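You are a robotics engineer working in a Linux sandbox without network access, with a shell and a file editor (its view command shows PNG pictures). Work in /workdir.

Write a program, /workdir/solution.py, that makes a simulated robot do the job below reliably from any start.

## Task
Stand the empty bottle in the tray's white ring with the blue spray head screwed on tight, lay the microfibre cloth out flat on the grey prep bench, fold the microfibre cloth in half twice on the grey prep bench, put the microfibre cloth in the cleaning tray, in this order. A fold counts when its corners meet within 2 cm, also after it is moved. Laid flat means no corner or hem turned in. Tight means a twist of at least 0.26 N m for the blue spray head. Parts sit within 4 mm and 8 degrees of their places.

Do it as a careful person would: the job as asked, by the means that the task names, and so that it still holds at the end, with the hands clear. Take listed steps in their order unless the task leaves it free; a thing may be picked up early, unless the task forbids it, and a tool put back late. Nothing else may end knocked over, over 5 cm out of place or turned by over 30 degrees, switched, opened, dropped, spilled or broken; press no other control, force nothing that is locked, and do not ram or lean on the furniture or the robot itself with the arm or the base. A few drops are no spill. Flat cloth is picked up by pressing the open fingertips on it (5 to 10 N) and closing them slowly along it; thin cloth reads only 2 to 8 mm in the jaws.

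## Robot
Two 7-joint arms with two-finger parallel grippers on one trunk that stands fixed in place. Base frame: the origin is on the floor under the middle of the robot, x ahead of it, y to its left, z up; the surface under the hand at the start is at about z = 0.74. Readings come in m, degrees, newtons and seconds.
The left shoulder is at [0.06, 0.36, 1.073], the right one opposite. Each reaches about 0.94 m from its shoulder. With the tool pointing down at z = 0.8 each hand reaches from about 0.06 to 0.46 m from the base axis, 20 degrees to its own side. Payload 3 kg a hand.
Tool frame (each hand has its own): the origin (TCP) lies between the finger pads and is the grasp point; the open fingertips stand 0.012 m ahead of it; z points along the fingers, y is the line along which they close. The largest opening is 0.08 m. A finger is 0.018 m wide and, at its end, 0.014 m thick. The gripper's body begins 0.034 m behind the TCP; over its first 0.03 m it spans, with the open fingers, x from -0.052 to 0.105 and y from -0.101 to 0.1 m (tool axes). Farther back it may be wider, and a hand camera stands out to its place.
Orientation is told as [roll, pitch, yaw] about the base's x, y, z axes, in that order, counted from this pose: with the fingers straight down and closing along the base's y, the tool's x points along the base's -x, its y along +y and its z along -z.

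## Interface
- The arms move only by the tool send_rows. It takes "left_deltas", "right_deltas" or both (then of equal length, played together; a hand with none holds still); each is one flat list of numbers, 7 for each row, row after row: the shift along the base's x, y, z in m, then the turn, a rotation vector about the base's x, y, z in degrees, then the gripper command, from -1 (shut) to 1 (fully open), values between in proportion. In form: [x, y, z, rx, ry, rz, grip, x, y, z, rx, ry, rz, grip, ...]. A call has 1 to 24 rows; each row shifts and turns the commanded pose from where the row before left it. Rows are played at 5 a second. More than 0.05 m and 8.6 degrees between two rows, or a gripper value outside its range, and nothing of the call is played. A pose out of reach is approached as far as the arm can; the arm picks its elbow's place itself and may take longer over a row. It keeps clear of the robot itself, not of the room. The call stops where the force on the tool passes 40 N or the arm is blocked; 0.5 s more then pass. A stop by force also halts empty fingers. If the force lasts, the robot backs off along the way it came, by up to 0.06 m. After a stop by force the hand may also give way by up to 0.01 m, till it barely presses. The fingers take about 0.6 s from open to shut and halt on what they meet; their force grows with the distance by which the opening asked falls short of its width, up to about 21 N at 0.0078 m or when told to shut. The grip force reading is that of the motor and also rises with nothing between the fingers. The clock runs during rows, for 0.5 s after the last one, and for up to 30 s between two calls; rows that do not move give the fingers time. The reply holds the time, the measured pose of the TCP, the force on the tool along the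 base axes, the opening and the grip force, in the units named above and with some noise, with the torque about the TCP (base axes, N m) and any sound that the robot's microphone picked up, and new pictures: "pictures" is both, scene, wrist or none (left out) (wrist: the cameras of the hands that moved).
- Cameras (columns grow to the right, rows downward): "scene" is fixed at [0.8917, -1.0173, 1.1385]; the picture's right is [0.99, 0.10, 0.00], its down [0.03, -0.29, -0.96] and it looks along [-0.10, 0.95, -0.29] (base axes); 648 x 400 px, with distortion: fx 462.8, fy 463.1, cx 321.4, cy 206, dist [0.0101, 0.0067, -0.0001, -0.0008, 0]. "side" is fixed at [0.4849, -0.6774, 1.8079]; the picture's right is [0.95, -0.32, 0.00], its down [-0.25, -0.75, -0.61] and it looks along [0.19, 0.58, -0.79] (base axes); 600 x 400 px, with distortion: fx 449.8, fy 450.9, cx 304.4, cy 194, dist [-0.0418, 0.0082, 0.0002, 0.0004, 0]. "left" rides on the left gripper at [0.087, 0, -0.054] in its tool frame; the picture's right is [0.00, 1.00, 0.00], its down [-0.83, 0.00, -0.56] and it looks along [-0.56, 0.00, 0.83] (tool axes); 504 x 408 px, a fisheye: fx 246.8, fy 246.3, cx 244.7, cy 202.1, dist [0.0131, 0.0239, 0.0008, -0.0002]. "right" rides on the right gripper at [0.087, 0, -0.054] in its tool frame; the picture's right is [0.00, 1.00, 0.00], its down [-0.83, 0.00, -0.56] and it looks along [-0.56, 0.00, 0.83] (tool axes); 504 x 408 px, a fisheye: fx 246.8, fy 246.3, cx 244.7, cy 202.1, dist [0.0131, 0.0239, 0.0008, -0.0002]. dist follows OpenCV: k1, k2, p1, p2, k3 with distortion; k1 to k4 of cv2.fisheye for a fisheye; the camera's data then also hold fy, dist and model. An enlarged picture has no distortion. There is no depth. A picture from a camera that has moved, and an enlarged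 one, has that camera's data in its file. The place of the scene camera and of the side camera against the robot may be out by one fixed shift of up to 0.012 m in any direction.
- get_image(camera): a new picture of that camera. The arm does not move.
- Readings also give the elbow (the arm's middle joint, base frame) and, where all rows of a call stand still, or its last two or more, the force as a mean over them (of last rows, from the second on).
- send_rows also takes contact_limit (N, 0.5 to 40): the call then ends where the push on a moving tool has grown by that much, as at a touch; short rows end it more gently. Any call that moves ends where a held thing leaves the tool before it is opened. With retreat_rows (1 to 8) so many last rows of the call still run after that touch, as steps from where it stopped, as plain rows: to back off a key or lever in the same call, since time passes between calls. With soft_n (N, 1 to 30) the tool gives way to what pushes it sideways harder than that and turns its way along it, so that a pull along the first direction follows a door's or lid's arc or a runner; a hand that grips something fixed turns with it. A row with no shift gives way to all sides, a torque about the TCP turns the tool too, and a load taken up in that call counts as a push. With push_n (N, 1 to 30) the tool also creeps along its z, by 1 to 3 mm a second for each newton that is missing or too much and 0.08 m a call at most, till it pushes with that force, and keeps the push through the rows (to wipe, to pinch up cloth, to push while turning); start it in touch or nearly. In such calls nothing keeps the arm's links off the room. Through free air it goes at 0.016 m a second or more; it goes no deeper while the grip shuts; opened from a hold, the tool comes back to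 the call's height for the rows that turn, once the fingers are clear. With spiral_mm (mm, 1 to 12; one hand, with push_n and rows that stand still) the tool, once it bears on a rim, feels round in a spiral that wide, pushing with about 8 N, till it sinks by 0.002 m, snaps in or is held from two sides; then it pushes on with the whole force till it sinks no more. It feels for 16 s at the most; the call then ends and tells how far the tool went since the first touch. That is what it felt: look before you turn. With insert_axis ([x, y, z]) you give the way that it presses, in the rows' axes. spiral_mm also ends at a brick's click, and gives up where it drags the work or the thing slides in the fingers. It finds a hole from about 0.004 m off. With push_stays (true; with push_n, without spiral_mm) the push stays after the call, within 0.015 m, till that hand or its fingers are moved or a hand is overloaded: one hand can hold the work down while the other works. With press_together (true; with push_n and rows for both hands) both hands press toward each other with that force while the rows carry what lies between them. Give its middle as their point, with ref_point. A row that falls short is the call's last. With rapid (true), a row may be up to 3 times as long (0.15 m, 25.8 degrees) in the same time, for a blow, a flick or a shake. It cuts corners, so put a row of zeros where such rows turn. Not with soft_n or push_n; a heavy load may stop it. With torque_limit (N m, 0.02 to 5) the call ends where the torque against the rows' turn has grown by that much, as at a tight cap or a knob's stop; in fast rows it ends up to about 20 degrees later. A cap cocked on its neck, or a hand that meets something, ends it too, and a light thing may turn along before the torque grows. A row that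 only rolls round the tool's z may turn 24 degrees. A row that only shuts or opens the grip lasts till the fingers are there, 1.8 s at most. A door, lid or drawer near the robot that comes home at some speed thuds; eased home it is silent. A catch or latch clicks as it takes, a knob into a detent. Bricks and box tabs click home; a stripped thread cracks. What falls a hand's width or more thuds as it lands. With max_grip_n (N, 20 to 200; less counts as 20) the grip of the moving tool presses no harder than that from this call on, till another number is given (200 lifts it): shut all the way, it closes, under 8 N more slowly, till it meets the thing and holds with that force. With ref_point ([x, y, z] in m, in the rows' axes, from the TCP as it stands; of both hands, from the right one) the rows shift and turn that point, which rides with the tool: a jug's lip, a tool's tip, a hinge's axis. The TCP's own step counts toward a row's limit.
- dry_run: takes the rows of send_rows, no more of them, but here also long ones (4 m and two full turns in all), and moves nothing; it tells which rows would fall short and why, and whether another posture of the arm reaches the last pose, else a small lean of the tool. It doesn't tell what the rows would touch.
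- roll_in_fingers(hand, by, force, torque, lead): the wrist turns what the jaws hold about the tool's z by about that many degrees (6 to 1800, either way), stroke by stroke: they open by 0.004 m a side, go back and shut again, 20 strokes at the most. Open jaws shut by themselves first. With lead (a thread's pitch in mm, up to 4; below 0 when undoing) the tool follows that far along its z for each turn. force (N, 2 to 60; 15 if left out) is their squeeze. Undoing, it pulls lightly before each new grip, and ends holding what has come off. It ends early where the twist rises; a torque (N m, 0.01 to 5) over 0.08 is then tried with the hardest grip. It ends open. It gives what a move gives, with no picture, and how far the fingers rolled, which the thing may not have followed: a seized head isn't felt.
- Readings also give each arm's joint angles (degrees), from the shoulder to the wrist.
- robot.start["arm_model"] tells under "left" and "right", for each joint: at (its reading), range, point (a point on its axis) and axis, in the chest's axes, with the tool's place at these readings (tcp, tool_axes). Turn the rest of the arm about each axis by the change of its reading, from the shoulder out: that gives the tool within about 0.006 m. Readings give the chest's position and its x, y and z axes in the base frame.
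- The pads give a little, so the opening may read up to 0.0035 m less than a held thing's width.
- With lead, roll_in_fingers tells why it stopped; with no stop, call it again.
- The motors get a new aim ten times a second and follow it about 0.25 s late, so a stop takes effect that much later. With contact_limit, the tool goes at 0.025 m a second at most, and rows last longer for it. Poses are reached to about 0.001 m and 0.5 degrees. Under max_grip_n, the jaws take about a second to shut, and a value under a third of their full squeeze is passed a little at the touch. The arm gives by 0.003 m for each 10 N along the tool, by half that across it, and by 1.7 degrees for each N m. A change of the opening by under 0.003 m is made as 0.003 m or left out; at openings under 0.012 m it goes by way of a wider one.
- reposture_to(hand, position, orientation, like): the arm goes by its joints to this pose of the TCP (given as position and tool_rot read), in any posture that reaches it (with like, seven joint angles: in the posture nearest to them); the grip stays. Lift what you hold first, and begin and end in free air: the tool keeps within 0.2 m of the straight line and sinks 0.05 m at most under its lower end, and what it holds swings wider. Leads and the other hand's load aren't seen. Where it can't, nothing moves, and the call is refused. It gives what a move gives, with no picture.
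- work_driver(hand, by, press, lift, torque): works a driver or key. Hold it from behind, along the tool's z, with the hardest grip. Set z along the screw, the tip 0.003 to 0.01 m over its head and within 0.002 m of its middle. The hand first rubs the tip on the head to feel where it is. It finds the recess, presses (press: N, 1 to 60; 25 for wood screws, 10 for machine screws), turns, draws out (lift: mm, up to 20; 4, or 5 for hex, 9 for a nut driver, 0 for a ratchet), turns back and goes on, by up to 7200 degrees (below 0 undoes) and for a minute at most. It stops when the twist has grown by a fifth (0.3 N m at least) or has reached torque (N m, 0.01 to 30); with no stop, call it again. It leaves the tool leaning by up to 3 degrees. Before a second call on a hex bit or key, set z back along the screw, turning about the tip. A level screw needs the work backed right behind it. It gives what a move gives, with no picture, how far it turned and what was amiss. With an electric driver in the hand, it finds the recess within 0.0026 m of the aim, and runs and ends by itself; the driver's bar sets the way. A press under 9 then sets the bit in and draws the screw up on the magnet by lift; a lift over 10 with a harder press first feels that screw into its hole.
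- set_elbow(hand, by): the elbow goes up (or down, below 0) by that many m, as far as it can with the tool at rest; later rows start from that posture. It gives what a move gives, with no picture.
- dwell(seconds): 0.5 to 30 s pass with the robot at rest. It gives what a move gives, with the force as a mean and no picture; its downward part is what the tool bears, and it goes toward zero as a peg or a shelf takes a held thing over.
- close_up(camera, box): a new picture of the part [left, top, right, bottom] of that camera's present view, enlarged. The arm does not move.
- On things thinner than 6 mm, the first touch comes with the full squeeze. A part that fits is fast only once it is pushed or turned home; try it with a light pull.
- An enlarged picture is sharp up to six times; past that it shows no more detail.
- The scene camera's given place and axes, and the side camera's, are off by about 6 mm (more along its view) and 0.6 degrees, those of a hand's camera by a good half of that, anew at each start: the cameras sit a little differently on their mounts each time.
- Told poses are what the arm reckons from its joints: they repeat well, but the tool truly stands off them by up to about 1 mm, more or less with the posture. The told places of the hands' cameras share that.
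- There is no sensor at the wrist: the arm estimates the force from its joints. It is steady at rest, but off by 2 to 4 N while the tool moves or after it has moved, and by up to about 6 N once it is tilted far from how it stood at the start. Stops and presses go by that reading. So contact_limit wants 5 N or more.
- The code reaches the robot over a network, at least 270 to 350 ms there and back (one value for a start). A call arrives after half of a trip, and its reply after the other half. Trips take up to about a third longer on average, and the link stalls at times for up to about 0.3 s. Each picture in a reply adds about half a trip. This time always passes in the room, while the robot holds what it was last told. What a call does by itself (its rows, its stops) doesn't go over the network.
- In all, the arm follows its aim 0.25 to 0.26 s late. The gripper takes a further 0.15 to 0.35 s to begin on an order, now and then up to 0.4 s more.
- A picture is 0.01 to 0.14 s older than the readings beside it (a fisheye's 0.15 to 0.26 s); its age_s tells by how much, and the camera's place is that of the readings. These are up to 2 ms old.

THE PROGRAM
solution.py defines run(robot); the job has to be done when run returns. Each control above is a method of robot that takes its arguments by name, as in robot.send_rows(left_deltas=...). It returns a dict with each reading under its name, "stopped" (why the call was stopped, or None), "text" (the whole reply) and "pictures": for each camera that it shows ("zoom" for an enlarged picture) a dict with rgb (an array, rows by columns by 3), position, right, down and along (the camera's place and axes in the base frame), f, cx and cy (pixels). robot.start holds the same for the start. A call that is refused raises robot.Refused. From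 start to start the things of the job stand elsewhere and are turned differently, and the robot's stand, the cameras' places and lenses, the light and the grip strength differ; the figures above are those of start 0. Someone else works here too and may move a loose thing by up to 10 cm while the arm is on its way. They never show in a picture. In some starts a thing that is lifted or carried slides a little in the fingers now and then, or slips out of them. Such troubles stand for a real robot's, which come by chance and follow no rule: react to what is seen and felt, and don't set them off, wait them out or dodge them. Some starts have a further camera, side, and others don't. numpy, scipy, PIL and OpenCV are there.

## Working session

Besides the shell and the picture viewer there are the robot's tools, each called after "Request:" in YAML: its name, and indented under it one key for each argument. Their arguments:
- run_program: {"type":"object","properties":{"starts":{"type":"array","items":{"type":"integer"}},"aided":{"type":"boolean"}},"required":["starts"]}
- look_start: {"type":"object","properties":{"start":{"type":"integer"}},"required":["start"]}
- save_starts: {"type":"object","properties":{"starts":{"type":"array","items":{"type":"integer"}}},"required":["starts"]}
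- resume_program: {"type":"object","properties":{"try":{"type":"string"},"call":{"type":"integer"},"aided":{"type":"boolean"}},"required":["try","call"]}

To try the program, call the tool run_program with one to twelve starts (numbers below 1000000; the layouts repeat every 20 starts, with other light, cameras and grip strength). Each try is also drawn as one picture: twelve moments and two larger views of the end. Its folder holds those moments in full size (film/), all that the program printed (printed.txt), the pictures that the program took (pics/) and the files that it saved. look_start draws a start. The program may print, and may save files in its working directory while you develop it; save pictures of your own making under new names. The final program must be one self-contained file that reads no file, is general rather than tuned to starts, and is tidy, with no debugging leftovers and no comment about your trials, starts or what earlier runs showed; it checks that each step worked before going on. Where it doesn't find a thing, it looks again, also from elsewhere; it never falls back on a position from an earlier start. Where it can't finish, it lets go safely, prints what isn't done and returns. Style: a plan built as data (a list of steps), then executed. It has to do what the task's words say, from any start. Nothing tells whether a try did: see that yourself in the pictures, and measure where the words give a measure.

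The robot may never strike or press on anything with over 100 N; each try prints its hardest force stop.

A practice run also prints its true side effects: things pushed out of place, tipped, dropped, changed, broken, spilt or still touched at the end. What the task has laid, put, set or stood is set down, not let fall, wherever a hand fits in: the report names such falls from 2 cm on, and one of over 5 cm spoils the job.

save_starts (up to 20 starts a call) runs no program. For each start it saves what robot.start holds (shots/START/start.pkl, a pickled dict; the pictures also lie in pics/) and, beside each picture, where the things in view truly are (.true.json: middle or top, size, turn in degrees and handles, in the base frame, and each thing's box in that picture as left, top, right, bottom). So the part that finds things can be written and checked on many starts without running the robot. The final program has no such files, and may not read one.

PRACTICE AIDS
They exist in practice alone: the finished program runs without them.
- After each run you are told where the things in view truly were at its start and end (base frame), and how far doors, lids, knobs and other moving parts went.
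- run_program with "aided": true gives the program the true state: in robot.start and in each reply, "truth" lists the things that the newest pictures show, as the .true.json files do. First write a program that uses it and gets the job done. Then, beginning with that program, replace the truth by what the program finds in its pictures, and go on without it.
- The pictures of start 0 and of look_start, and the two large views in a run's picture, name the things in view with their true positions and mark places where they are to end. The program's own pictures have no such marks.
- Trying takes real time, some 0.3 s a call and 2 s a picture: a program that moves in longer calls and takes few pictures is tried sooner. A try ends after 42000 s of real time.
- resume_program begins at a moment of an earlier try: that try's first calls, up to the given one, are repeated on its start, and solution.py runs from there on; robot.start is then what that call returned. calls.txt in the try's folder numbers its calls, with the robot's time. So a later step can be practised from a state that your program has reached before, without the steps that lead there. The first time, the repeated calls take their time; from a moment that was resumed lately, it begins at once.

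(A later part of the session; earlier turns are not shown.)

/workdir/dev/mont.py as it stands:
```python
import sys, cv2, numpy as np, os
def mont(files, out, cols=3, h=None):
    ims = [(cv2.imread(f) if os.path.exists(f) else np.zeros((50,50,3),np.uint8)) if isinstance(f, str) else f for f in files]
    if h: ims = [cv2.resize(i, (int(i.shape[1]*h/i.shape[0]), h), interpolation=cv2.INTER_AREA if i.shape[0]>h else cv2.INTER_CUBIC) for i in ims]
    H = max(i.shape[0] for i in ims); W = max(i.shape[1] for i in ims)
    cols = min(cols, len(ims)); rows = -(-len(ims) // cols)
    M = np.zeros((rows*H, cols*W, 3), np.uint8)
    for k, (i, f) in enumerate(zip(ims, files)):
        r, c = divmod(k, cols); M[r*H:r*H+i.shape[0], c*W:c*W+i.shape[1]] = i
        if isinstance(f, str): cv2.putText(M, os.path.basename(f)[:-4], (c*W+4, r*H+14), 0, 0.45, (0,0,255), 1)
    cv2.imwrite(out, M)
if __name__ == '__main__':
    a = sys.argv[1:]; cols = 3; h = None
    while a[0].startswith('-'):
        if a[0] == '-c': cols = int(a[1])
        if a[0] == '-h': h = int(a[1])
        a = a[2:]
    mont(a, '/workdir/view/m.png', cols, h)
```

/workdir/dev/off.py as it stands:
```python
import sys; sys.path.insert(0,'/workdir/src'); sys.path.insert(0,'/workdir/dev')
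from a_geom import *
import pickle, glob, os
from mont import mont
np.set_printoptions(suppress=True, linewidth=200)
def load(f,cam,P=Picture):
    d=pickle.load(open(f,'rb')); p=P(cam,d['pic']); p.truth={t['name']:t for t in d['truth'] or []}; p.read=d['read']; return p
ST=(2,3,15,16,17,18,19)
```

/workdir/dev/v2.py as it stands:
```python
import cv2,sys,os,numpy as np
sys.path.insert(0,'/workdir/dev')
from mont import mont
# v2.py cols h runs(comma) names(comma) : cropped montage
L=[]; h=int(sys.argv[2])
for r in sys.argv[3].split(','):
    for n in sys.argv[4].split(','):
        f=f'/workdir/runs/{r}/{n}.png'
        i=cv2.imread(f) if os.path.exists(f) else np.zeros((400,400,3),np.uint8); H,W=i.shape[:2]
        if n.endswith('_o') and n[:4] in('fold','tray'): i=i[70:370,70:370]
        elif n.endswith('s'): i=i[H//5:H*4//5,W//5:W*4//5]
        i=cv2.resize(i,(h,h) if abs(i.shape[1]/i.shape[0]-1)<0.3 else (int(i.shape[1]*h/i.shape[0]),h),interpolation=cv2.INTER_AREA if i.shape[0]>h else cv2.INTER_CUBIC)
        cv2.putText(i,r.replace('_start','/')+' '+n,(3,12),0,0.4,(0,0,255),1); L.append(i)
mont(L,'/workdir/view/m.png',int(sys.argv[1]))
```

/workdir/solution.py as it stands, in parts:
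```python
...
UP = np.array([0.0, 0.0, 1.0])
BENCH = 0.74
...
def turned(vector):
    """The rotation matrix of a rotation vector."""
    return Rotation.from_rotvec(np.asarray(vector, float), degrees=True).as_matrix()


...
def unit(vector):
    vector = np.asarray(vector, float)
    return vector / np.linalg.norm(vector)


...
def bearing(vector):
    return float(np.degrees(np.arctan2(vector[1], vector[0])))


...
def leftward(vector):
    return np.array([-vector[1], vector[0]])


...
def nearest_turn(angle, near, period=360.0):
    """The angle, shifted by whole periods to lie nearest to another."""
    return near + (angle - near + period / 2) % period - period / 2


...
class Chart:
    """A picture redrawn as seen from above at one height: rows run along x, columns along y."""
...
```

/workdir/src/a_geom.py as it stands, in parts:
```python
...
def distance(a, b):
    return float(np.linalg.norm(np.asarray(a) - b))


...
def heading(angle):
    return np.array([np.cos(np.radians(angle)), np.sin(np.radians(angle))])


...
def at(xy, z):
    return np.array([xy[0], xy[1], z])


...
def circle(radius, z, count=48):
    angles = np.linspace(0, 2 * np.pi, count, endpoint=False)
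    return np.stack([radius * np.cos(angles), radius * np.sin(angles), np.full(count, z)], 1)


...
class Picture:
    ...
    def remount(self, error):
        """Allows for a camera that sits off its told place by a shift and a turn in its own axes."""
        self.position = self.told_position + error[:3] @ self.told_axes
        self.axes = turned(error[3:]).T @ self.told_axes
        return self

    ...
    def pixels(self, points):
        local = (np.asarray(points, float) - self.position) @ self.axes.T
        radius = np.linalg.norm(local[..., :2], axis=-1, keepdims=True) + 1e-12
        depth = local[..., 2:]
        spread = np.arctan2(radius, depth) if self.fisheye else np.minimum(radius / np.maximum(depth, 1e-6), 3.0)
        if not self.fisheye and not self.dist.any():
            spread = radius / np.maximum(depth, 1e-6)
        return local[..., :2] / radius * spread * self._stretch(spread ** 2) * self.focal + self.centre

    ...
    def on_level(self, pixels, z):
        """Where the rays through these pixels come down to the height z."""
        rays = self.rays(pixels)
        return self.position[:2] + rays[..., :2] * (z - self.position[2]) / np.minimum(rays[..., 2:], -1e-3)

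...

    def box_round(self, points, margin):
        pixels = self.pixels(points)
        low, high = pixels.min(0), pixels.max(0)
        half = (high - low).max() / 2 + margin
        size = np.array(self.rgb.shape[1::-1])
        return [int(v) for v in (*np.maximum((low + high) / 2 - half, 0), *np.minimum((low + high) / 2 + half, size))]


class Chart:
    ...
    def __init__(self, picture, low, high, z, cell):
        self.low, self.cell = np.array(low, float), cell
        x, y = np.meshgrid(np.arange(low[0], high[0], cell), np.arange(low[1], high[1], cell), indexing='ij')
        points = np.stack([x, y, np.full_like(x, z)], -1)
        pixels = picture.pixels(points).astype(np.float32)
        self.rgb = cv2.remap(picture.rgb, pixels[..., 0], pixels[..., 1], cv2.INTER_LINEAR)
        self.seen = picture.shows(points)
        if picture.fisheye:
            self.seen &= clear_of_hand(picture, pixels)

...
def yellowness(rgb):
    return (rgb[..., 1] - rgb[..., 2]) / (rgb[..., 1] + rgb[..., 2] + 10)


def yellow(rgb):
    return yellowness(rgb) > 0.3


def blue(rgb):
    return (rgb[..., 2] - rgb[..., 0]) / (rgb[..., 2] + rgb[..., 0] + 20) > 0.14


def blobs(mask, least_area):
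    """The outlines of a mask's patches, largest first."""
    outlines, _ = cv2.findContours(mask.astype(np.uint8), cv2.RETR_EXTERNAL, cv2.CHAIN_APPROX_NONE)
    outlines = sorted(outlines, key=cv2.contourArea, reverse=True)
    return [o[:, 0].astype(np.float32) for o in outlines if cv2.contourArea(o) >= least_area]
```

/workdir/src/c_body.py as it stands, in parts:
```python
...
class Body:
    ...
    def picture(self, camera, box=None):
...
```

View /workdir/view/m.png

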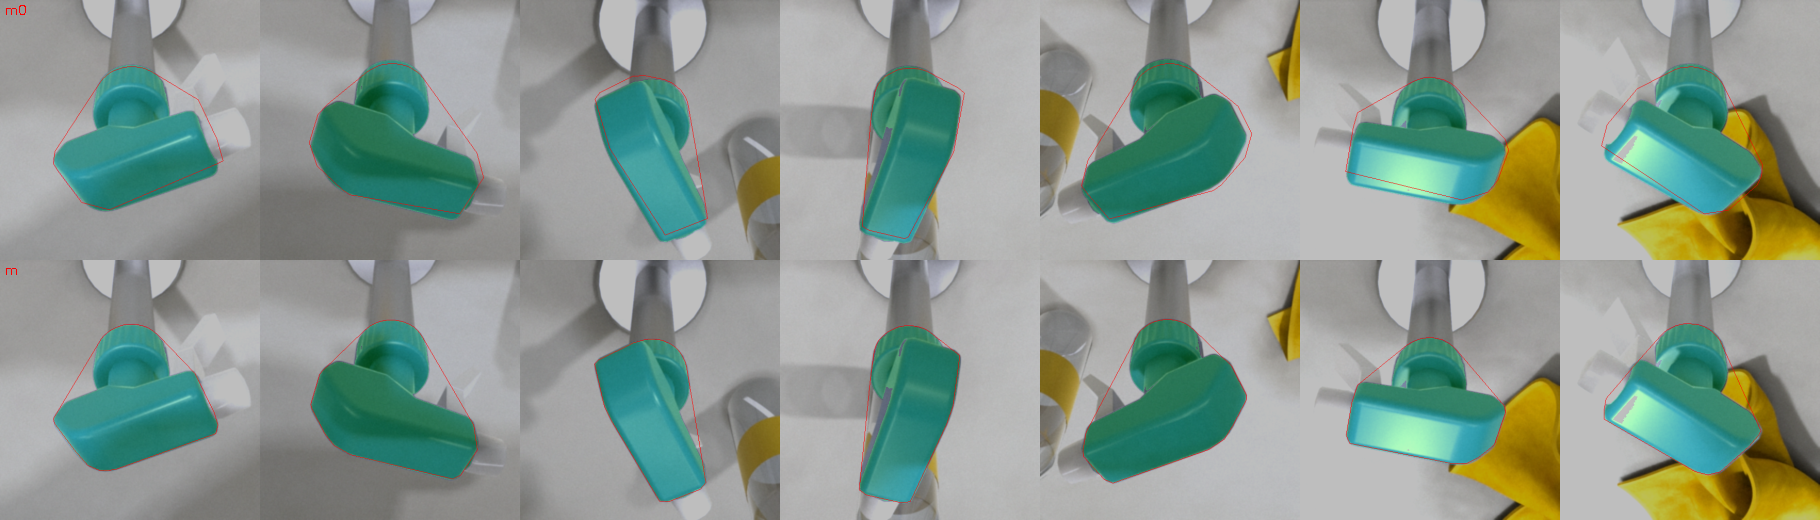

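```bash
cd /workdir; python - <<'E'
s=open('src/a_geom.py').read()
s=s.replace('''        spread = np.arctan2(radius, depth) if self.fisheye else np.minimum(radius / np.maximum(depth, 1e-6), 3.0)
        if not self.fisheye and not self.dist.any():
            spread = radius / np.maximum(depth, 1e-6)
''','''        spread = np.arctan2(radius, depth) if self.fisheye else radius / np.maximum(depth, 1e-3)
''')
s=s.replace('''    def box_round(''','''    def colours(self, pixels):
        pixels = pixels.astype(np.float32)
        return cv2.remap(self.rgb, pixels[..., 0], pixels[..., 1], cv2.INTER_LINEAR)

    def pixel_size(self, point):
        return distance(point, self.position) / self.focal[0]

    def box_round(''')
s=s.replace('''        pixels = picture.pixels(points).astype(np.float32)
        self.rgb = cv2.remap(picture.rgb, pixels[..., 0], pixels[..., 1], cv2.INTER_LINEAR)
''','''        pixels = picture.pixels(points)
        self.rgb = picture.colours(pixels)
''')
s=s.replace('''def blue(rgb):''','''def pale_yellow(rgb):
    """The label's colour, which is less deep than the cloth's."""
    return yellow(rgb) & (yellowness(rgb) < 0.72)


def lightness(rgb):
    return np.log(rgb.mean(-1) + 10)


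def blue(rgb):''')
s=s.replace('''def blobs(mask, least_area):
    """The outlines of a mask's patches, largest first."""
    outlines, _ = cv2.findContours(mask.astype(np.uint8), cv2.RETR_EXTERNAL, cv2.CHAIN_APPROX_NONE)''','''def blobs(mask, least_area, least_width=3):
    """The outlines of a mask's patches, largest first."""
    brush = cv2.getStructuringElement(cv2.MORPH_ELLIPSE, (least_width | 1,) * 2)
    mask = cv2.morphologyEx(mask.astype(np.uint8), cv2.MORPH_OPEN, brush)
    outlines, _ = cv2.findContours(mask, cv2.RETR_EXTERNAL, cv2.CHAIN_APPROX_NONE)''')
open('src/a_geom.py','w').write(s)
E
cat > /tmp/fit1.py <<'E'
import sys; sys.path.insert(0,'/workdir/dev')
from off import *
K=np.stack([heading(a) for a in np.arange(0,360,10)])
def rim(p,c,w=0.0036,z=0.769):
    r=np.arange(0.017,0.037,0.0001); P=at(c,z)+circle(1,0,36)[:,None]*r[None,:,None]
    px=p.pixels(P); g=np.gradient(cv2.GaussianBlur(p.colours(px).mean(-1),(9,1),0),axis=1); k=int(round(w/0.0001))
    i=(g[:,:-k]-g[:,k:]).argmax(1); j=np.arange(36)
    wd=[(np.argmin(g[a,i[a]+k-8:i[a]+k+9])-np.argmax(g[a,max(i[a]-8,0):i[a]+9])+k)*0.1 for a in j]
    return px[j,i+k//2], np.median(wd)
data=[];lab=[];T0=[];W=[]
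for i,st in enumerate(ST):
    for k in range(7):
        p=load(f'/workdir/runs/023_start{st}/ringz{k}.pkl','left'); c=np.array(p.truth['kit tray']['top'][:2])+[0.138,0.045]; c0=c
        for _ in range(3): px,w=rim(p,c); c=c+2*np.median(p.on_level(px,0.769)-c-circle(0.027,0,36)[:,:2],0)*0.5+(p.on_level(px,0.769).mean(0)-c)
        data.append((i,p,px)); W.append(w)
    for k in range(4):
        p=load(f'/workdir/runs/023_start{st}/labz{k}.pkl','left'); o=blobs(pale_yellow(p.rgb),500,15)[0]; lab.append((i,p,(o@K.T).max(0)+0.5))
    T0.append([*c0,*p.truth['empty spray bottle']['centre'][:2]])
print('width',np.mean(W))
T0=np.array(T0); s0=np.array([27,769,24,785,825.])
def rob(r): return np.sign(r)*np.sqrt(np.log1p((r/0.5)**2)) if ROB else r
def res(x,draw=False):
    s=x[:5]/1000; E=x[5:].reshape(-1,10); a=[];b=[];ims=[]
    for i,p,px in data:
        e=E[i]; p.remount(np.r_[e[:3]/1000,e[3:6]]); a.append((np.linalg.norm(p.on_level(px,s[1])-T0[i,:2]-e[6:8]/1000,axis=1)-s[0])*1000)
    for i,p,o in lab:
        e=E[i]; p.remount(np.r_[e[:3]/1000,e[3:6]]); c=T0[i,2:]+e[8:]/1000; d=p.position[:2]-c; h=np.arccos(s[2]/np.linalg.norm(d)); t=np.arctan2(d[1],d[0])+np.linspace(-h,h,31)
        P=np.concatenate([np.stack([c[0]+s[2]*np.cos(t),c[1]+s[2]*np.sin(t),np.full(31,z)],1) for z in s[3:]]); uv=p.pixels(P)
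        b.append(((uv@K.T).max(0)-o)*p.pixel_size(at(c,0.805))*1000)
        if draw and i in (1,4): im=p.rgb[:,:,::-1].clip(0,190).astype(np.uint8); im[pale_yellow(p.rgb),0]+=60; cv2.polylines(im,[cv2.convexHull(uv.astype(np.int32))],True,(0,0,255),1); ims.append(im)
    if draw: mont(ims,'/workdir/view/m.png',8,230); print(np.round(np.std(a,1).reshape(-1,7),2)); print(np.round(np.std(b,1).reshape(-1,4),2)); print(np.round(np.mean(b,0),1)); print(np.round(np.std(b,0),1))
    return np.concatenate([rob(np.ravel(a)),rob(np.ravel(b)),(E/[2.2,2.2,6,.25,.25,.25,2,2,.7,.7]).ravel(),(x[:5]-s0)/[2,2,1,5,5]])
ROB=False; x=least_squares(res,np.r_[s0,np.zeros(10*len(ST))],max_nfev=10).x; ROB=True; x=least_squares(res,x,max_nfev=30).x
print(np.round(x[:5],2)); print(np.round(x[5:].reshape(-1,10),2)); res(x,True)
E
python /tmp/fit1.py
```

```text
width 3.6775510204081643
[ 26.2  764.4   23.01 799.45 833.68]
[[ 1.76  0.52  6.4  -0.02  0.24  0.14  2.99 -4.17  0.59  0.09]
 [ 1.09 -0.09  7.08  0.06  0.43 -0.13  1.97 -5.23 -0.35 -0.77]
 [-1.64  1.91  3.82  0.38  0.04  0.27  0.81 -5.08  0.17  0.2 ]
 [ 1.46  1.54  2.   -0.21 -0.12  0.48  1.58 -5.51 -0.24 -0.54]
 [-0.02  2.35 -3.58 -0.13  0.31  0.2   2.69 -4.6   0.42 -0.14]
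 [ 0.32 -0.23 -2.3   0.27  0.09 -0.34  2.57 -4.81  0.46 -0.1 ]
 [ 1.33 -1.78 -4.6   0.12  0.27  0.01  0.78 -4.05 -1.19  1.58]]
[[0.19 0.19 0.19 0.23 0.31 0.11 0.12]
 [0.12 0.18 0.12 0.2  0.32 0.06 0.14]
 [0.13 0.38 0.09 0.12 0.75 0.25 0.2 ]
 [0.1  0.2  0.07 0.14 0.21 0.07 0.23]
 [0.16 0.2  0.05 0.18 2.54 0.1  0.13]
 [0.1  0.27 0.06 0.19 0.26 0.12 0.09]
 [0.14 0.2  0.15 0.14 0.21 0.07 0.12]]
[[1.   0.34 0.68 0.9 ]
 [0.73 0.27 0.67 0.79]
 [0.83 0.41 0.65 0.65]
 [0.67 0.32 0.86 0.72]
 [0.93 0.26 0.42 0.78]
 [0.89 0.3  0.41 1.01]
 [0.98 0.29 0.42 1.12]]
[-0.1 -0.  -0.1 -0.1 -0.  -0.   0.1  0.1  0.2  0.3  0.1  0.  -0.1 -0.2 -0.2 -0.2 -0.1  0.2  0.4  0.6  0.8  1.   1.1  1.1  1.   0.9  0.8 -0.1 -0.1  0.1  0.1  0.2  0.3  0.2  0.1  0. ]
[0.5 0.2 0.2 0.2 0.2 0.2 0.2 0.2 0.2 0.3 0.2 0.2 0.2 0.2 0.2 0.2 0.3 0.5 0.6 0.8 1.  1.2 1.3 1.4 1.5 1.5 1.5 1.3 1.4 1.4 1.4 1.3 1.2 1.  0.9 0.7]
```

View /workdir/view/m.png

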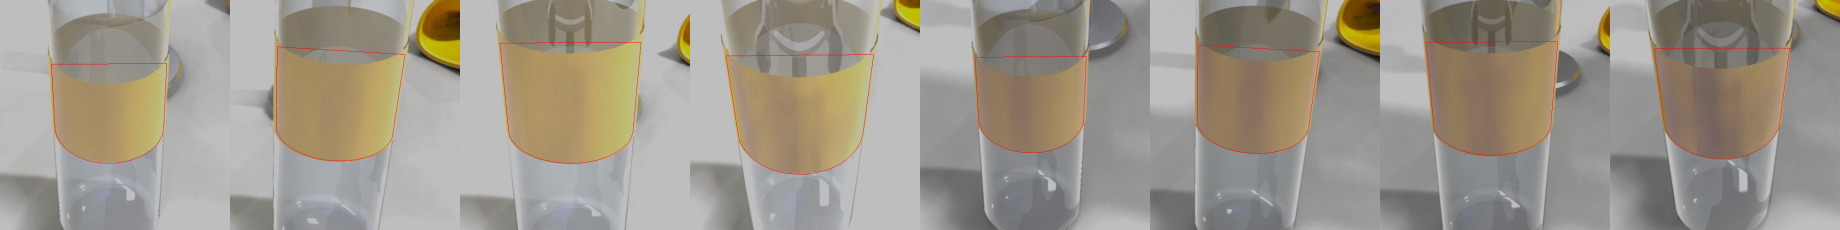

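```bash
cd /workdir; for s in 0 7; do cut -c1-260 runs/009_start$s/printed.txt | sed -n '6,22p' | sed 's/real [0-9]* //; s/bot \[[^]]*\]/b/; s/head \[[^,]*,[^,]*,/h/'; done; python dev/v2.py 10 180 012_start0,012_start22,012_start31,012_start44,012_start59,012_start65,012_start73,012_start87,012_start108,012_start9 kite0_o,tent_o,flat1_o,flat2_o,flat3_o
```

```text
down t 19.3 R [0.6532, -0.0147, 0.9553] 101.8 T -0.08 0.22 F [-1.9, 0.9, 0.7] w 0.0189 0.0433 21.1 [] b -89.0 0 h 0.88] -78.0 0
touch t 21.0 R [0.6532, -0.0152, 0.9448] 101.8 T 0.05 0.21 F [-0.6, -1.0, 2.2] w 0.0189 0.0433 20.7 ['stopped in row 4 (right hand): the force on the tool changed by as muc'] b -89.0 0 h 0.869] -78.0 0
stroke t 24.2 R [0.6533, -0.0144, 0.9372] -77.8 T -0.09 0.27 F [0.1, 0.9, 3.0] w 0.0189 0.0437 21.5 [] b -89.0 1 h 0.861] 102.0 1
regrasp t 29.4 R [0.6534, -0.0145, 0.9374] 101.9 T -0.07 0.3 F [0.0, 1.2, 0.1] w 0.0189 0.0437 20.7 [] b -89.0 1 h 0.861] 102.0 1
stroke t 33.5 R [0.6536, -0.0148, 0.9352] -78.3 T 0.01 0.07 F [0.3, 0.4, 3.4] w 0.0189 0.0437 21.4 [] b -89.0 0 h 0.859] -78.0 0
regrasp t 38.7 R [0.6531, -0.0151, 0.9352] 101.9 T -0.11 0.17 F [-0.3, 0.1, 1.4] w 0.0189 0.0437 21.2 [] b -89.0 1 h 0.859] -78.0 1
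stroke t 42.4 R [0.6527, -0.0149, 0.9334] -78.1 T 0.0 0.17 F [1.7, -0.1, 4.5] w 0.0189 0.0437 20.7 [] b -89.0 0 h 0.857] 102.0 0
regrasp t 47.8 R [0.6528, -0.015, 0.9336] 102.0 T 0.0 0.2 F [1.0, 0.1, 1.4] w 0.0189 0.0437 21.4 [] b -89.0 0 h 0.857] 102.0 0
stroke t 49.5 R [0.6531, -0.015, 0.9329] 53.8 T -0.13 0.44 F [0.2, -1.5, 2.1] w 0.0192 0.0437 21.0 ['stopped in row 5 (right hand): the torque grew by the amount asked; th'] b -90.0 0 h 0.856] 53.0 0
0 t 50.6 R [0.6532, -0.0154, 0.933] 48.9 T 0.4 -0.33 F [0.2, -1.2, 0.8] w 0.0189 0.0433 21.3 [] b -92.0 0 h 0.856] 49.0 0
1 t 51.6 R [0.6533, -0.0154, 0.933] 43.0 T 0.67 -0.54 F [-0.8, 0.6, 0.6] w 0.02 0.0433 21.1 [] b -93.0 0 h 0.856] 48.0 0
top t 57.8 R [0.4498, -0.2999, 1.0799] -1.0 T -0.14 0.07 F [0.9, -0.1, 1.0] w 0.0795 0.0799 0.1 [] b -97.0 0 h 0.856] 44.0 0
top t=57.8 real=336 []
    left [0.6553, -0.014, 0.9962] [-1.2, -0.3, 48.3] F [0.0, -0.3, 1.0] T [-0.11, 0.12, 0.07] w 0.0799 0.1 q [37, 30, -6, 86, 3, 61, 78]
    right [0.4498, -0.2999, 1.0799] [-0.2, -0.1, -1.0] F [0.9, -0.1, 1.0] T [0.13, 0.15, -0.14] w 0.0795 0.1 q [11, -27, -2, 145, -1, 62, 10]
carry t 66.6 R [0.4498, -0.2998, 1.08] -1.0 T -0.12 0.07 F [-0.3, 0.5, 0.9] w 0.0795 0.0189 0.0 [] b -140.0 0 h 0.903] 0.0 0
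ring t 68.9 R [0.45, -0.2997, 1.0799] -1.0 T -0.12 -0.07 F [0.2, 0.3, 0.4] w 0.0795 0.0189 0.0 [] b -141.0 0 h 0.903] 0.0 0
down t 23.8 R [0.6425, 0.1179, 0.9546] 121.9 T 0.19 0.13 F [-2.0, 0.7, -0.3] w 0.019 0.0441 41.8 [] b -70.0 0 h 0.879] -58.0 0
touch t 25.9 R [0.6434, 0.1179, 0.9372] 122.0 T 0.19 0.05 F [0.8, -0.2, -0.3] w 0.019 0.044 41.9 ['stopped in row 6 (right hand): the force on the tool changed by as muc'] b -70.0 0 h 0.861] -58.0 0
stroke t 29.6 R [0.643, 0.1174, 0.9348] -58.4 T 0.27 -0.06 F [0.9, -1.0, 3.3] w 0.019 0.044 42.0 [] b -70.0 0 h 0.859] 122.0 0
regrasp t 34.9 R [0.6432, 0.1177, 0.9343] 122.2 T -0.01 -0.02 F [-2.8, 0.3, 0.4] w 0.019 0.044 42.1 [] b -70.0 0 h 0.859] 122.0 0
stroke t 39.4 R [0.6434, 0.1166, 0.9324] -58.1 T 0.16 -0.15 F [1.2, 1.8, 3.8] w 0.019 0.0441 42.2 [] b -70.0 0 h 0.857] -58.0 0
regrasp t 44.8 R [0.6429, 0.1176, 0.931] 122.1 T 0.11 -0.13 F [1.6, 0.6, -2.4] w 0.019 0.0441 41.7 [] b -70.0 0 h 0.857] -58.0 0
stroke t 47.4 R [0.644, 0.1177, 0.9303] 47.4 T -0.21 0.15 F [-1.3, 0.7, -0.6] w 0.019 0.0441 41.5 ['stopped in row 6 (right hand): the torque grew by the amount asked; th'] b -70.0 0 h 0.856] -132.0 0
0 t 48.5 R [0.6438, 0.1176, 0.9302] 42.3 T 0.47 -0.43 F [-0.2, 2.1, -0.4] w 0.019 0.0441 41.7 [] b -71.0 0 h 0.856] -138.0 0
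1 t 49.6 R [0.6438, 0.1177, 0.9302] 36.6 T 0.6 -0.58 F [0.1, 0.3, -1.1] w 0.019 0.0441 42.7 [] b -71.0 0 h 0.856] -143.0 0
2 t 50.7 R [0.6439, 0.1175, 0.9301] 30.5 T 0.53 -0.58 F [-0.5, 0.8, -2.6] w 0.019 0.0441 42.0 [] b -71.0 0 h 0.856] -149.0 0
3 t 51.8 R [0.6436, 0.1177, 0.93] 24.9 T 0.67 -0.83 F [0.6, 0.1, -2.2] w 0.019 0.0441 42.3 [] b -76.0 0 h 0.856] -155.0 0
top t 59.1 R [0.4503, -0.2998, 1.0804] -1.3 T 0.12 0.05 F [-1.4, 1.2, -2.4] w 0.0799 0.0799 0.1 [] b -74.0 0 h 0.856] -153.0 0
top t=59.1 real=297 []
    left [0.6433, 0.1173, 0.9941] [-1.3, -0.1, 25.2] F [-0.3, 0.4, -0.2] T [-0.08, -0.03, 0.05] w 0.0799 0.0 q [23, 18, -1, 106, 1, 54, 46]
    right [0.4503, -0.2998, 1.0804] [0.1, 0.0, -1.3] F [-1.4, 1.2, -2.4] T [-0.08, -0.19, 0.12] w 0.0799 0.1 q [5, -27, 3, 144, 1, 62, 8]
carry t 68.6 R [0.4506, -0.2996, 1.0804] -1.3 T 0.1 -0.08 F [-1.3, 2.5, -1.8] w 0.0799 0.019 0.1 [] b -101.0 0 h 0.902] -180.0 0
ring t 71.1 R [0.4504, -0.2999, 1.0803] -1.3 T 0.08 -0.1 F [-0.4, 3.1, -0.9] w 0.0799 0.019 0.2 [] b -101.0 0 h 0.903] -180.0 0
```

View /workdir/view/m.png

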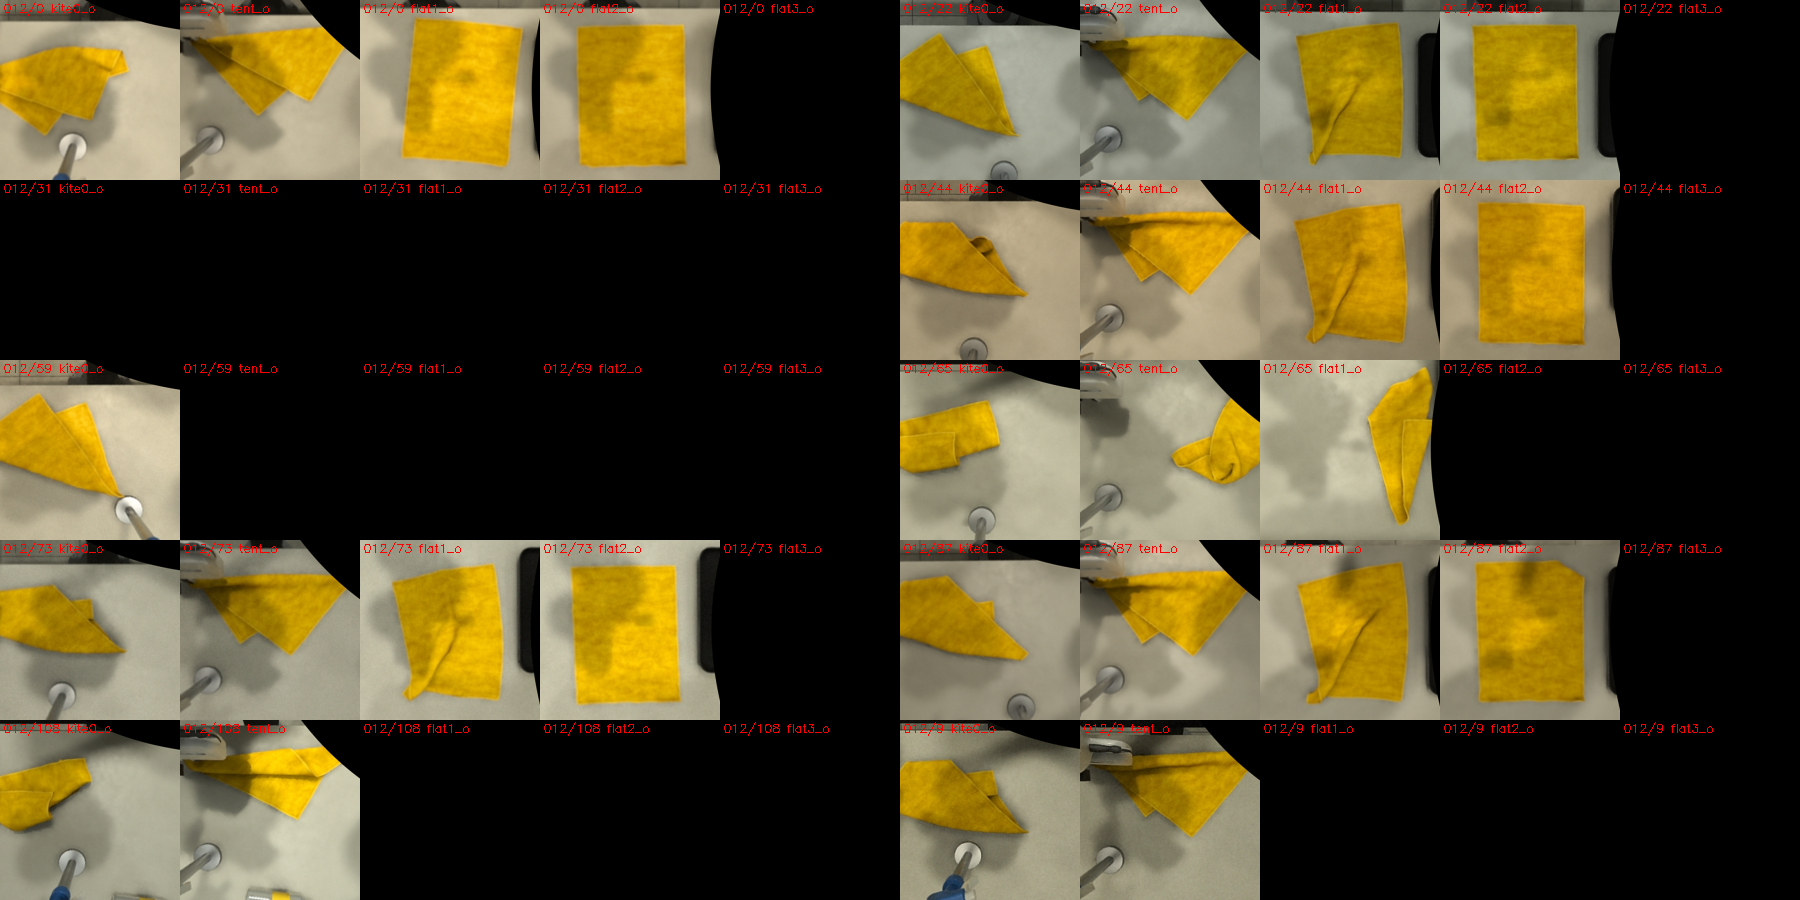

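```bash
cd /workdir; cat > src/b_see.py <<'E'


# ---------------------------------------------------------------- the things and how they look

STAND_TOP, STAND_RADIUS = 0.892, 0.012
TRAY_HALF, TRAY_RIM = np.array([0.15, 0.11]), 0.766
RING_TOP, RING_RADIUS, RING_WALL = 0.764, 0.0262, 0.0036
# The bottle's own origin is under its foot; these are heights over it.
LABEL_LOW, LABEL_HIGH, LABEL_RADIUS = 0.0595, 0.0937, 0.023
# The head's own origin is the point of its axis by which it is gripped, and its x points along the nozzle.
HEAD_IN_STAND, HEAD_ON_NECK, HEAD_SCREWED = 0.920, 0.937, 0.932
TUBE_LENGTH = 0.165
HEAD_SIDE = np.array([[-26.0, 6.5, -3.2], [-25.3, 8.4, -3.3], [-19.6, 7.0, 7.8], [-15.8, 8.9, 10.1],
                      [-10.3, 8.8, 12.3], [24.1, 8.8, 12.7], [25.8, 6.1, 12.7], [25.4, 8.1, 4.1]]) / 1000
HEAD_HULL = np.concatenate([HEAD_SIDE, HEAD_SIDE * [1, -1, 1], circle(0.014, -0.0397), circle(0.014, -0.0197)])
CLOTH_LENGTH, CLOTH_WIDTH = 0.333, 0.254
DIRECTIONS = circle(1.0, 0.0, 36)[:, :2]

# What one picture shows of a thing: the pixels of its outline or rim.
Sighting = namedtuple('Sighting', 'picture pixels')
Tray = namedtuple('Tray', 'middle along')
Tip = namedtuple('Tip', 'place outward angle')


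class Mount:
    """What is known of how a hand's camera sits off its told place."""

    def __init__(self):
        self.error = np.zeros(6)
        self.spread = np.diag([0.0022, 0.0022, 0.006, 0.25, 0.25, 0.25])


def pose_frame(pose):
    """A pose is a place, a lean about x and y, and a yaw."""
    return turned([pose[3], pose[4], 0]) @ turned([0, 0, pose[5]])


def fit_pose(sightings, misfit, guess, spread, mount=None):
    """The pose that explains the sightings best, and the typical misfit left. A mount is refined along with it."""
    guess, spread = np.asarray(guess, float), np.asarray(spread, float)

    def misfits(x):
        if mount:
            for sighting in sightings:
                sighting.picture.remount(mount.error + mount.spread @ x[6:])
        return np.concatenate([misfit(sighting, guess + spread * x[:6]) for sighting in sightings])

    def residuals(x, tolerance):
        scaled = misfits(x) / tolerance
        return np.concatenate([np.sign(scaled) * np.sqrt(np.log1p(scaled ** 2)), x])

    x = np.zeros(12 if mount else 6)
    for tolerance in (0.003, 0.0005):
        result = least_squares(residuals, x, args=(tolerance,), max_nfev=30)
        x = result.x
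    left_over = float(np.percentile(np.abs(misfits(x)), 80))
    if mount and left_over < 0.0006:
        doubt = np.linalg.inv(result.jac.T @ result.jac)[6:, 6:] + 0.01 * np.eye(6)
        mount.error, mount.spread = mount.error + mount.spread @ x[6:], mount.spread @ np.linalg.cholesky(doubt)
    return guess + spread * x[:6], left_over


def outline_misfit(sighting, points, directions=DIRECTIONS):
    """By how much the picture of these points stands out beyond the outline seen, in each direction."""
    picture = sighting.picture
    gaps = (picture.pixels(points) @ directions.T).max(0) - (sighting.pixels @ directions.T).max(0) - 0.5
    return gaps * picture.pixel_size(points.mean(0))


def head_misfit(sighting, pose):
    return outline_misfit(sighting, HEAD_HULL @ pose_frame(pose).T + pose[:3])


def label_misfit(sighting, pose):
    """Only the label's lower edge and sides count: its upper edge runs out into the clear wall."""
    picture, frame = sighting.picture, pose_frame(pose)
    eye = (picture.position - pose[:3]) @ frame
    half = np.arccos(min(LABEL_RADIUS / np.linalg.norm(eye[:2]), 0.9))
    angles = np.arctan2(eye[1], eye[0]) + np.linspace(-half, half, 31)
    arc = LABEL_RADIUS * np.stack([np.cos(angles), np.sin(angles), 0 * angles], 1)
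    points = np.concatenate([arc + LABEL_LOW * UP, arc + LABEL_HIGH * UP]) @ frame.T + pose[:3]
    down = bearing(picture.pixels(points[15]) - picture.pixels(points[46]))
    return outline_misfit(sighting, points, np.stack([heading(down + turn) for turn in range(-85, 86, 10)]))


def ring_misfit(sighting, pose):
    return np.linalg.norm(sighting.picture.on_level(sighting.pixels, pose[2]) - pose[:2], axis=1) - RING_RADIUS


def fit_head(sightings, place, spread, mount=None):
    """The upright head's pose near this place, whichever way it is turned."""
    fits = [fit_pose(sightings[:2], head_misfit, [*place, 0, 0, yaw], [0.02, 0.02, spread, 0, 0, 60])
            for yaw in (0, 90, 180, 270)]
    pose, _ = min(fits, key=lambda fit: fit[1])
    return fit_pose(sightings, head_misfit, [*pose[:2], place[2], *pose[3:]], [0.02, 0.02, spread, 0, 0, 20], mount)


def patches(picture, colour, z, smallest, largest):
    """The patches of a colour whose breadth at the height z is within these bounds, as (place, outline)."""
    found = []
    for outline in blobs(colour(picture.rgb), 12):
        place = at(picture.on_level(outline.mean(0), z), z)
        breadth = np.sqrt(cv2.contourArea(outline)) * picture.pixel_size(place)
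        if smallest < breadth < largest:
            found.append((place, outline))
    return found


def heads_in(picture, z):
    return patches(picture, blue, z - 0.005, 0.018, 0.055)


def labels_in(picture, z=BENCH + (LABEL_LOW + LABEL_HIGH) / 2):
    """As `patches`, with each place moved from the label's face to the bottle's axis."""
    return [(place + 0.017 * at(unit((place - picture.position)[:2]), 0), outline)
            for place, outline in patches(picture, pale_yellow, z, 0.016, 0.05)]


def agreed_place(pictures, find):
    """The place over the bench at which most pictures, two at least, show the thing."""
    found = [[place for place, _ in find(picture)] for picture in pictures]

    def votes(place):
        return sum(any(np.linalg.norm(np.cross(unit(other - picture.position), place - picture.position)) < 0.025
                       for other in others) for picture, others in zip(pictures, found))

    ranked = [(votes(place), -distance(place, picture.position), tuple(place))
              for picture, places in zip(pictures, found) if picture.fisheye
              for place in places if 0.25 < place[0] < 1.0 and -0.5 < place[1] < 0.8]
    return np.array(max(ranked)[2]) if ranked and max(ranked)[0] >= 2 else None


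def bench_edge_in(picture):
    """The x of the bench's near edge: the sharpest long step from the floor's grey to the bench's."""
    chart = Chart(picture, [0.1, picture.position[1] - 0.35], [0.5, picture.position[1] + 0.2], BENCH, 0.002)
    light = lightness(chart.rgb)
    steps = np.median(np.where(chart.seen[4:] & chart.seen[:-4], light[4:] - light[:-4], 0), axis=1)
    return chart.places([0, np.abs(steps).argmax() + 2])[0] if np.abs(steps).max() > 0.12 else None


def tray_in(picture):
    """The tray, as the best match of its dark rim against the lighter bench."""
    chart = Chart(picture, [0.1, 0.0], [0.95, 0.9], TRAY_RIM, 0.003)
    light = lightness(chart.rgb)
    light[~chart.seen] = np.median(light[chart.seen])
    offsets = np.stack(np.mgrid[-70:71, -70:71], -1) * chart.cell
    matches = []
    for yaw in range(-90, 90, 3):
        along = heading(yaw)
        outside = (np.abs(offsets @ np.stack([along, leftward(along)], 1)) - TRAY_HALF).max(-1)
        bench, rim = (outside > 0.002) & (outside < 0.012), (outside < -0.002) & (outside > -0.012)
        _, score, _, pixel = cv2.minMaxLoc(cv2.filter2D(light, -1, bench / bench.sum() - rim / rim.sum()))
        matches.append((score, pixel, yaw))
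    score, pixel, yaw = max(matches)
    return Tray(chart.places(pixel), heading(yaw)) if score > 0.6 else None


def ring_in(picture, near, within):
    """The middle of a light ring on a dark ground."""
    chart = Chart(picture, near - within, near + within, RING_TOP, 0.001)
    light = np.where(chart.seen, lightness(chart.rgb), 0).astype(np.float32)
    ridge = cv2.dilate(light, np.ones((3, 3)))

    def moved(image, offset):
        return np.roll(image, tuple(-np.round(offset / chart.cell).astype(int)), (0, 1))

    score = np.mean([np.clip(moved(ridge, way * RING_RADIUS)
                             - np.maximum(moved(light, way * 0.017), moved(light, way * 0.035)), -1, 1)
                     for way in DIRECTIONS[::2]], axis=0)
    _, best, _, pixel = cv2.minMaxLoc(cv2.GaussianBlur(score, (0, 0), 1.0))
    return chart.places(pixel) if best > 0.3 else None


def ring_rim(picture, middle):
    """Pixels along the middle of the ring's top face, found between its two edges."""
    radii = np.arange(RING_RADIUS - 0.006, RING_RADIUS + 0.006, 0.0001)
    pixels = picture.pixels(at(middle, RING_TOP) + circle(1.0, 0.0, 36)[:, None] * radii[None, :, None])
    slope = np.gradient(cv2.GaussianBlur(picture.colours(pixels).mean(-1), (9, 1), 0), axis=1)
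    wall = round(RING_WALL / 0.0001)
    return pixels[np.arange(36), (slope[:, :-wall] - slope[:, wall:]).argmax(1) + wall // 2]


class Cloth:
    """The cloth's outline on the bench, with a point to about each millimetre."""

    def __init__(self, outline, whole):
        self.outline, self.whole = outline, whole
        self.spread = cv2.contourArea(outline.astype(np.float32)) / (CLOTH_LENGTH * CLOTH_WIDTH)
        box = cv2.boxPoints(cv2.minAreaRect((1000 * outline).astype(np.float32))) / 1000
        self.middle = box.mean(0)
        box = box[np.argsort([bearing(corner - self.middle) for corner in box])]
        first = int(np.argmin([(box[i] + box[i - 1])[0] for i in range(4)]))
        # The corners of the enclosing rectangle: near left, near right, far left, far right.
        self.box = box[[first - 1, first, first - 2, first - 3]]
        self.depth, self.breadth = distance(self.box[0], self.box[2]), distance(self.box[0], self.box[1])
        self.away, self.across = unit(self.box[2] - self.box[0]), unit(self.box[0] - self.box[1])
        self.corners = np.array([self.farthest(unit(sign_x * self.away + sign_y * self.across))
                                 for sign_x, sign_y in ((-1, 1), (-1, -1), (1, 1), (1, -1))])
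        self.tips = self._tips()

    def farthest(self, way):
        reach = self.outline @ way
        return self.outline[reach > reach.max() - 0.0007].mean(0)

    def tip_near(self, place, within):
        tip = min(self.tips, key=lambda tip: distance(tip.place, place), default=None)
        return tip if tip and distance(tip.place, place) < within else None

    def _tips(self, arm=22):
        before, after = (np.roll(self.outline, shift, 0) - self.outline for shift in (arm, -arm))
        before, after = (way / (np.linalg.norm(way, axis=1, keepdims=True) + 1e-9) for way in (before, after))
        angles = np.degrees(np.arccos(np.clip((before * after).sum(1), -1, 1)))
        tips, outline = [], self.outline.astype(np.float32)
        for i in np.argsort(angles)[:np.count_nonzero(angles < 150)]:
            place, inward = self.outline[i], unit(before[i] + after[i])
            if (all(distance(place, tip.place) > 0.02 for tip in tips)
                    and cv2.pointPolygonTest(outline, tuple(place + 0.005 * inward), False) > 0):
                tips.append(Tip(place, -inward, angles[i]))
        return tips


def cloth_in(picture, near, within, z=BENCH + 0.003):
    """The largest deep yellow patch round this place."""
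    chart = Chart(picture, near - within, near + within, z, 0.001)
    deep = (yellowness(chart.rgb) > 0.72) & chart.seen
    hidden = cv2.dilate((~chart.seen).astype(np.uint8), np.ones((5, 5)), borderType=cv2.BORDER_CONSTANT, borderValue=1)
    for outline in blobs(yellow(chart.rgb) & chart.seen, 1500):
        inside = cv2.fillPoly(np.zeros(deep.shape, np.uint8), [outline.astype(np.int32)], 1) > 0
        if deep[inside].mean() > 0.3:
            return Cloth(chart.places(outline), whole=not hidden[inside].any())
    return None
E
cat > dev/build.py <<'E'
import sys, glob
parts=[open(f).read() for f in sorted(glob.glob('/workdir/src/[a-z]_*.py'))]
open('/workdir/dev/core.py','w').write(''.join(parts))
if len(sys.argv)>1:
    open('/workdir/solution.py','w').write(''.join(parts)+''.join(open(f).read() for f in sys.argv[1:] if f!='clean'))
E
python dev/build.py; sed -i 's/from a_geom import/from core import/' dev/off.py
cat > /tmp/t1.py <<'E'
import sys; sys.path.insert(0,'/workdir/dev')
from off import *
import time
for run in [f'023_start{s}' for s in ST]+[f'009_start{s}' for s in (0,1,2,7,9,11)]:
    t0=time.time(); d=f'/workdir/runs/{run}/'
    P=[load(d+f'survey_{c}.pkl',c) for c in ('left','right','scene') if os.path.exists(d+f'survey_{c}.pkl')]; T={}
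    for p in P: T.update(p.truth)
    tt=np.array(T['kit tray']['top'][:2]); x0=T['grey prep bench']['top'][0]-0.395
    def E(a,b): return None if a is None else np.round((np.array(a)[:2]-np.array(b)[:2])*1000).astype(int).tolist()
    tr=tray_in(P[0]); e=[bench_edge_in(p) for p in P[:2]]
    print(run,'edge',[x and round((x-x0)*1000) for x in e],'tray',tr and (E(tr.middle,tt+[0.032,0]),bearing(tr.along)),'ring',E(ring_in(P[0],tr.middle,0.18),tt+[0.14,0.04]),
      'head',E(agreed_place(P,lambda p:heads_in(p,0.92)),T['blue spray head']['centre']),'bot',E(agreed_place(P,labels_in),T['empty spray bottle']['centre']),[len(labels_in(p)) for p in P],end=' ')
    c=cloth_in(P[1],np.array([0.45,-0.15]),0.3); print(c.whole,round(c.spread,2),E(c.tip_near(T['microfibre cloth']['own_corners'][0][:2],0.03).place,T['microfibre cloth']['own_corners'][0]),'%.1fs'%(time.time()-t0))
    if run[2]=='3':
        t0=time.time(); m=Mount(); S=[]
        for k in (0,1,5):
            r=ring_in(load(d+f'ring{k}.pkl','left'),tt+[0.14,0.04],0.15); p=load(d+f'ringz{k}.pkl','left'); S.append(Sighting(p,ring_rim(p,r)))
        pose,l=fit_pose(S,ring_misfit,[*r,RING_TOP,0,0,0],[.02,.02,.0005,0,0,0],m); print('    ring',np.round((pose[:2]-tt-[0.14,0.04])*1000,1),round(l*1000,2),np.round(m.error*[1e3,1e3,1e3,1,1,1],1),end=' lab ')
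        b=np.array(T['empty spray bottle']['centre'][:2])
        for k in range(4):
            p=load(d+f'labz{k}.pkl','left').remount(m.error); pose,l=fit_pose([Sighting(p,blobs(pale_yellow(p.rgb),500,15)[0])],label_misfit,[*(b+0.005),BENCH,0,0,0],[.02,.02,0.0005,0,0,0]); print(np.round((pose[:2]-b)*1000,1),round(l*1000,1),end=' ')
        m=Mount(); S=[Sighting(p,blobs(blue(p.rgb),500)[0]) for p in (load(d+f'headz{k}.pkl','right') for k in (0,2,4))]; s=np.array(T['steel stand']['centre'][:2])
        pose,l=fit_head(S,at(s+0.005,0.92),0.001,m); print('\n    head',np.round((pose[:3]-at(s,0.92))*1000,1),round(nearest_turn(pose[5]-T['blue spray head']['yaw']-180,0),1),round(l*1000,2),np.round(m.error*[1e3,1e3,1e3,1,1,1],1),end=' ')
        p=load(d+'labz_r.pkl','right').remount(m.error); pose,l=fit_pose([Sighting(p,blobs(pale_yellow(p.rgb),500,15)[0])],label_misfit,[*(b+0.005),BENCH,0,0,0],[.02,.02,0.0005,0,0,0]); print('lab_r',np.round((pose[:2]-b)*1000,1),round(l*1000,1),'%.1fs'%(time.time()-t0))
    else: print('    carry ring',E(ring_in(load(d+'carry_left.pkl','left'),tt+[0.14,0.04],0.15),tt+[0.14,0.04]))
E
python /tmp/t1.py
```

```text
023_start2 edge [-8, -4] tray ([-7, -6], 0.0) ring [-4, -4] head [-1, -5] bot [2, 1] [2, 3, 2] True 0.3 [2, -4] 0.7s
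    ring [1.  0.5] 0.14 [2.  0.9 6.5 0.1 0.2 0.1] lab [ 0.5 -0.4] 0.2 [0.6 0.1] 0.2 [0.4 0.5] 0.1 [ 0.4 -0.1] 0.1 Traceback (most recent call last):
  File "/tmp/t1.py", line 22, in <module>
    m=Mount(); S=[Sighting(p,blobs(blue(p.rgb),500)[0]) for p in (load(d+f'headz{k}.pkl','right') for k in (0,2,4))]; s=np.array(T['steel stand']['centre'][:2])
                                                                                                                                 ~^^^^^^^^^^^^^^^
KeyError: 'steel stand'
```

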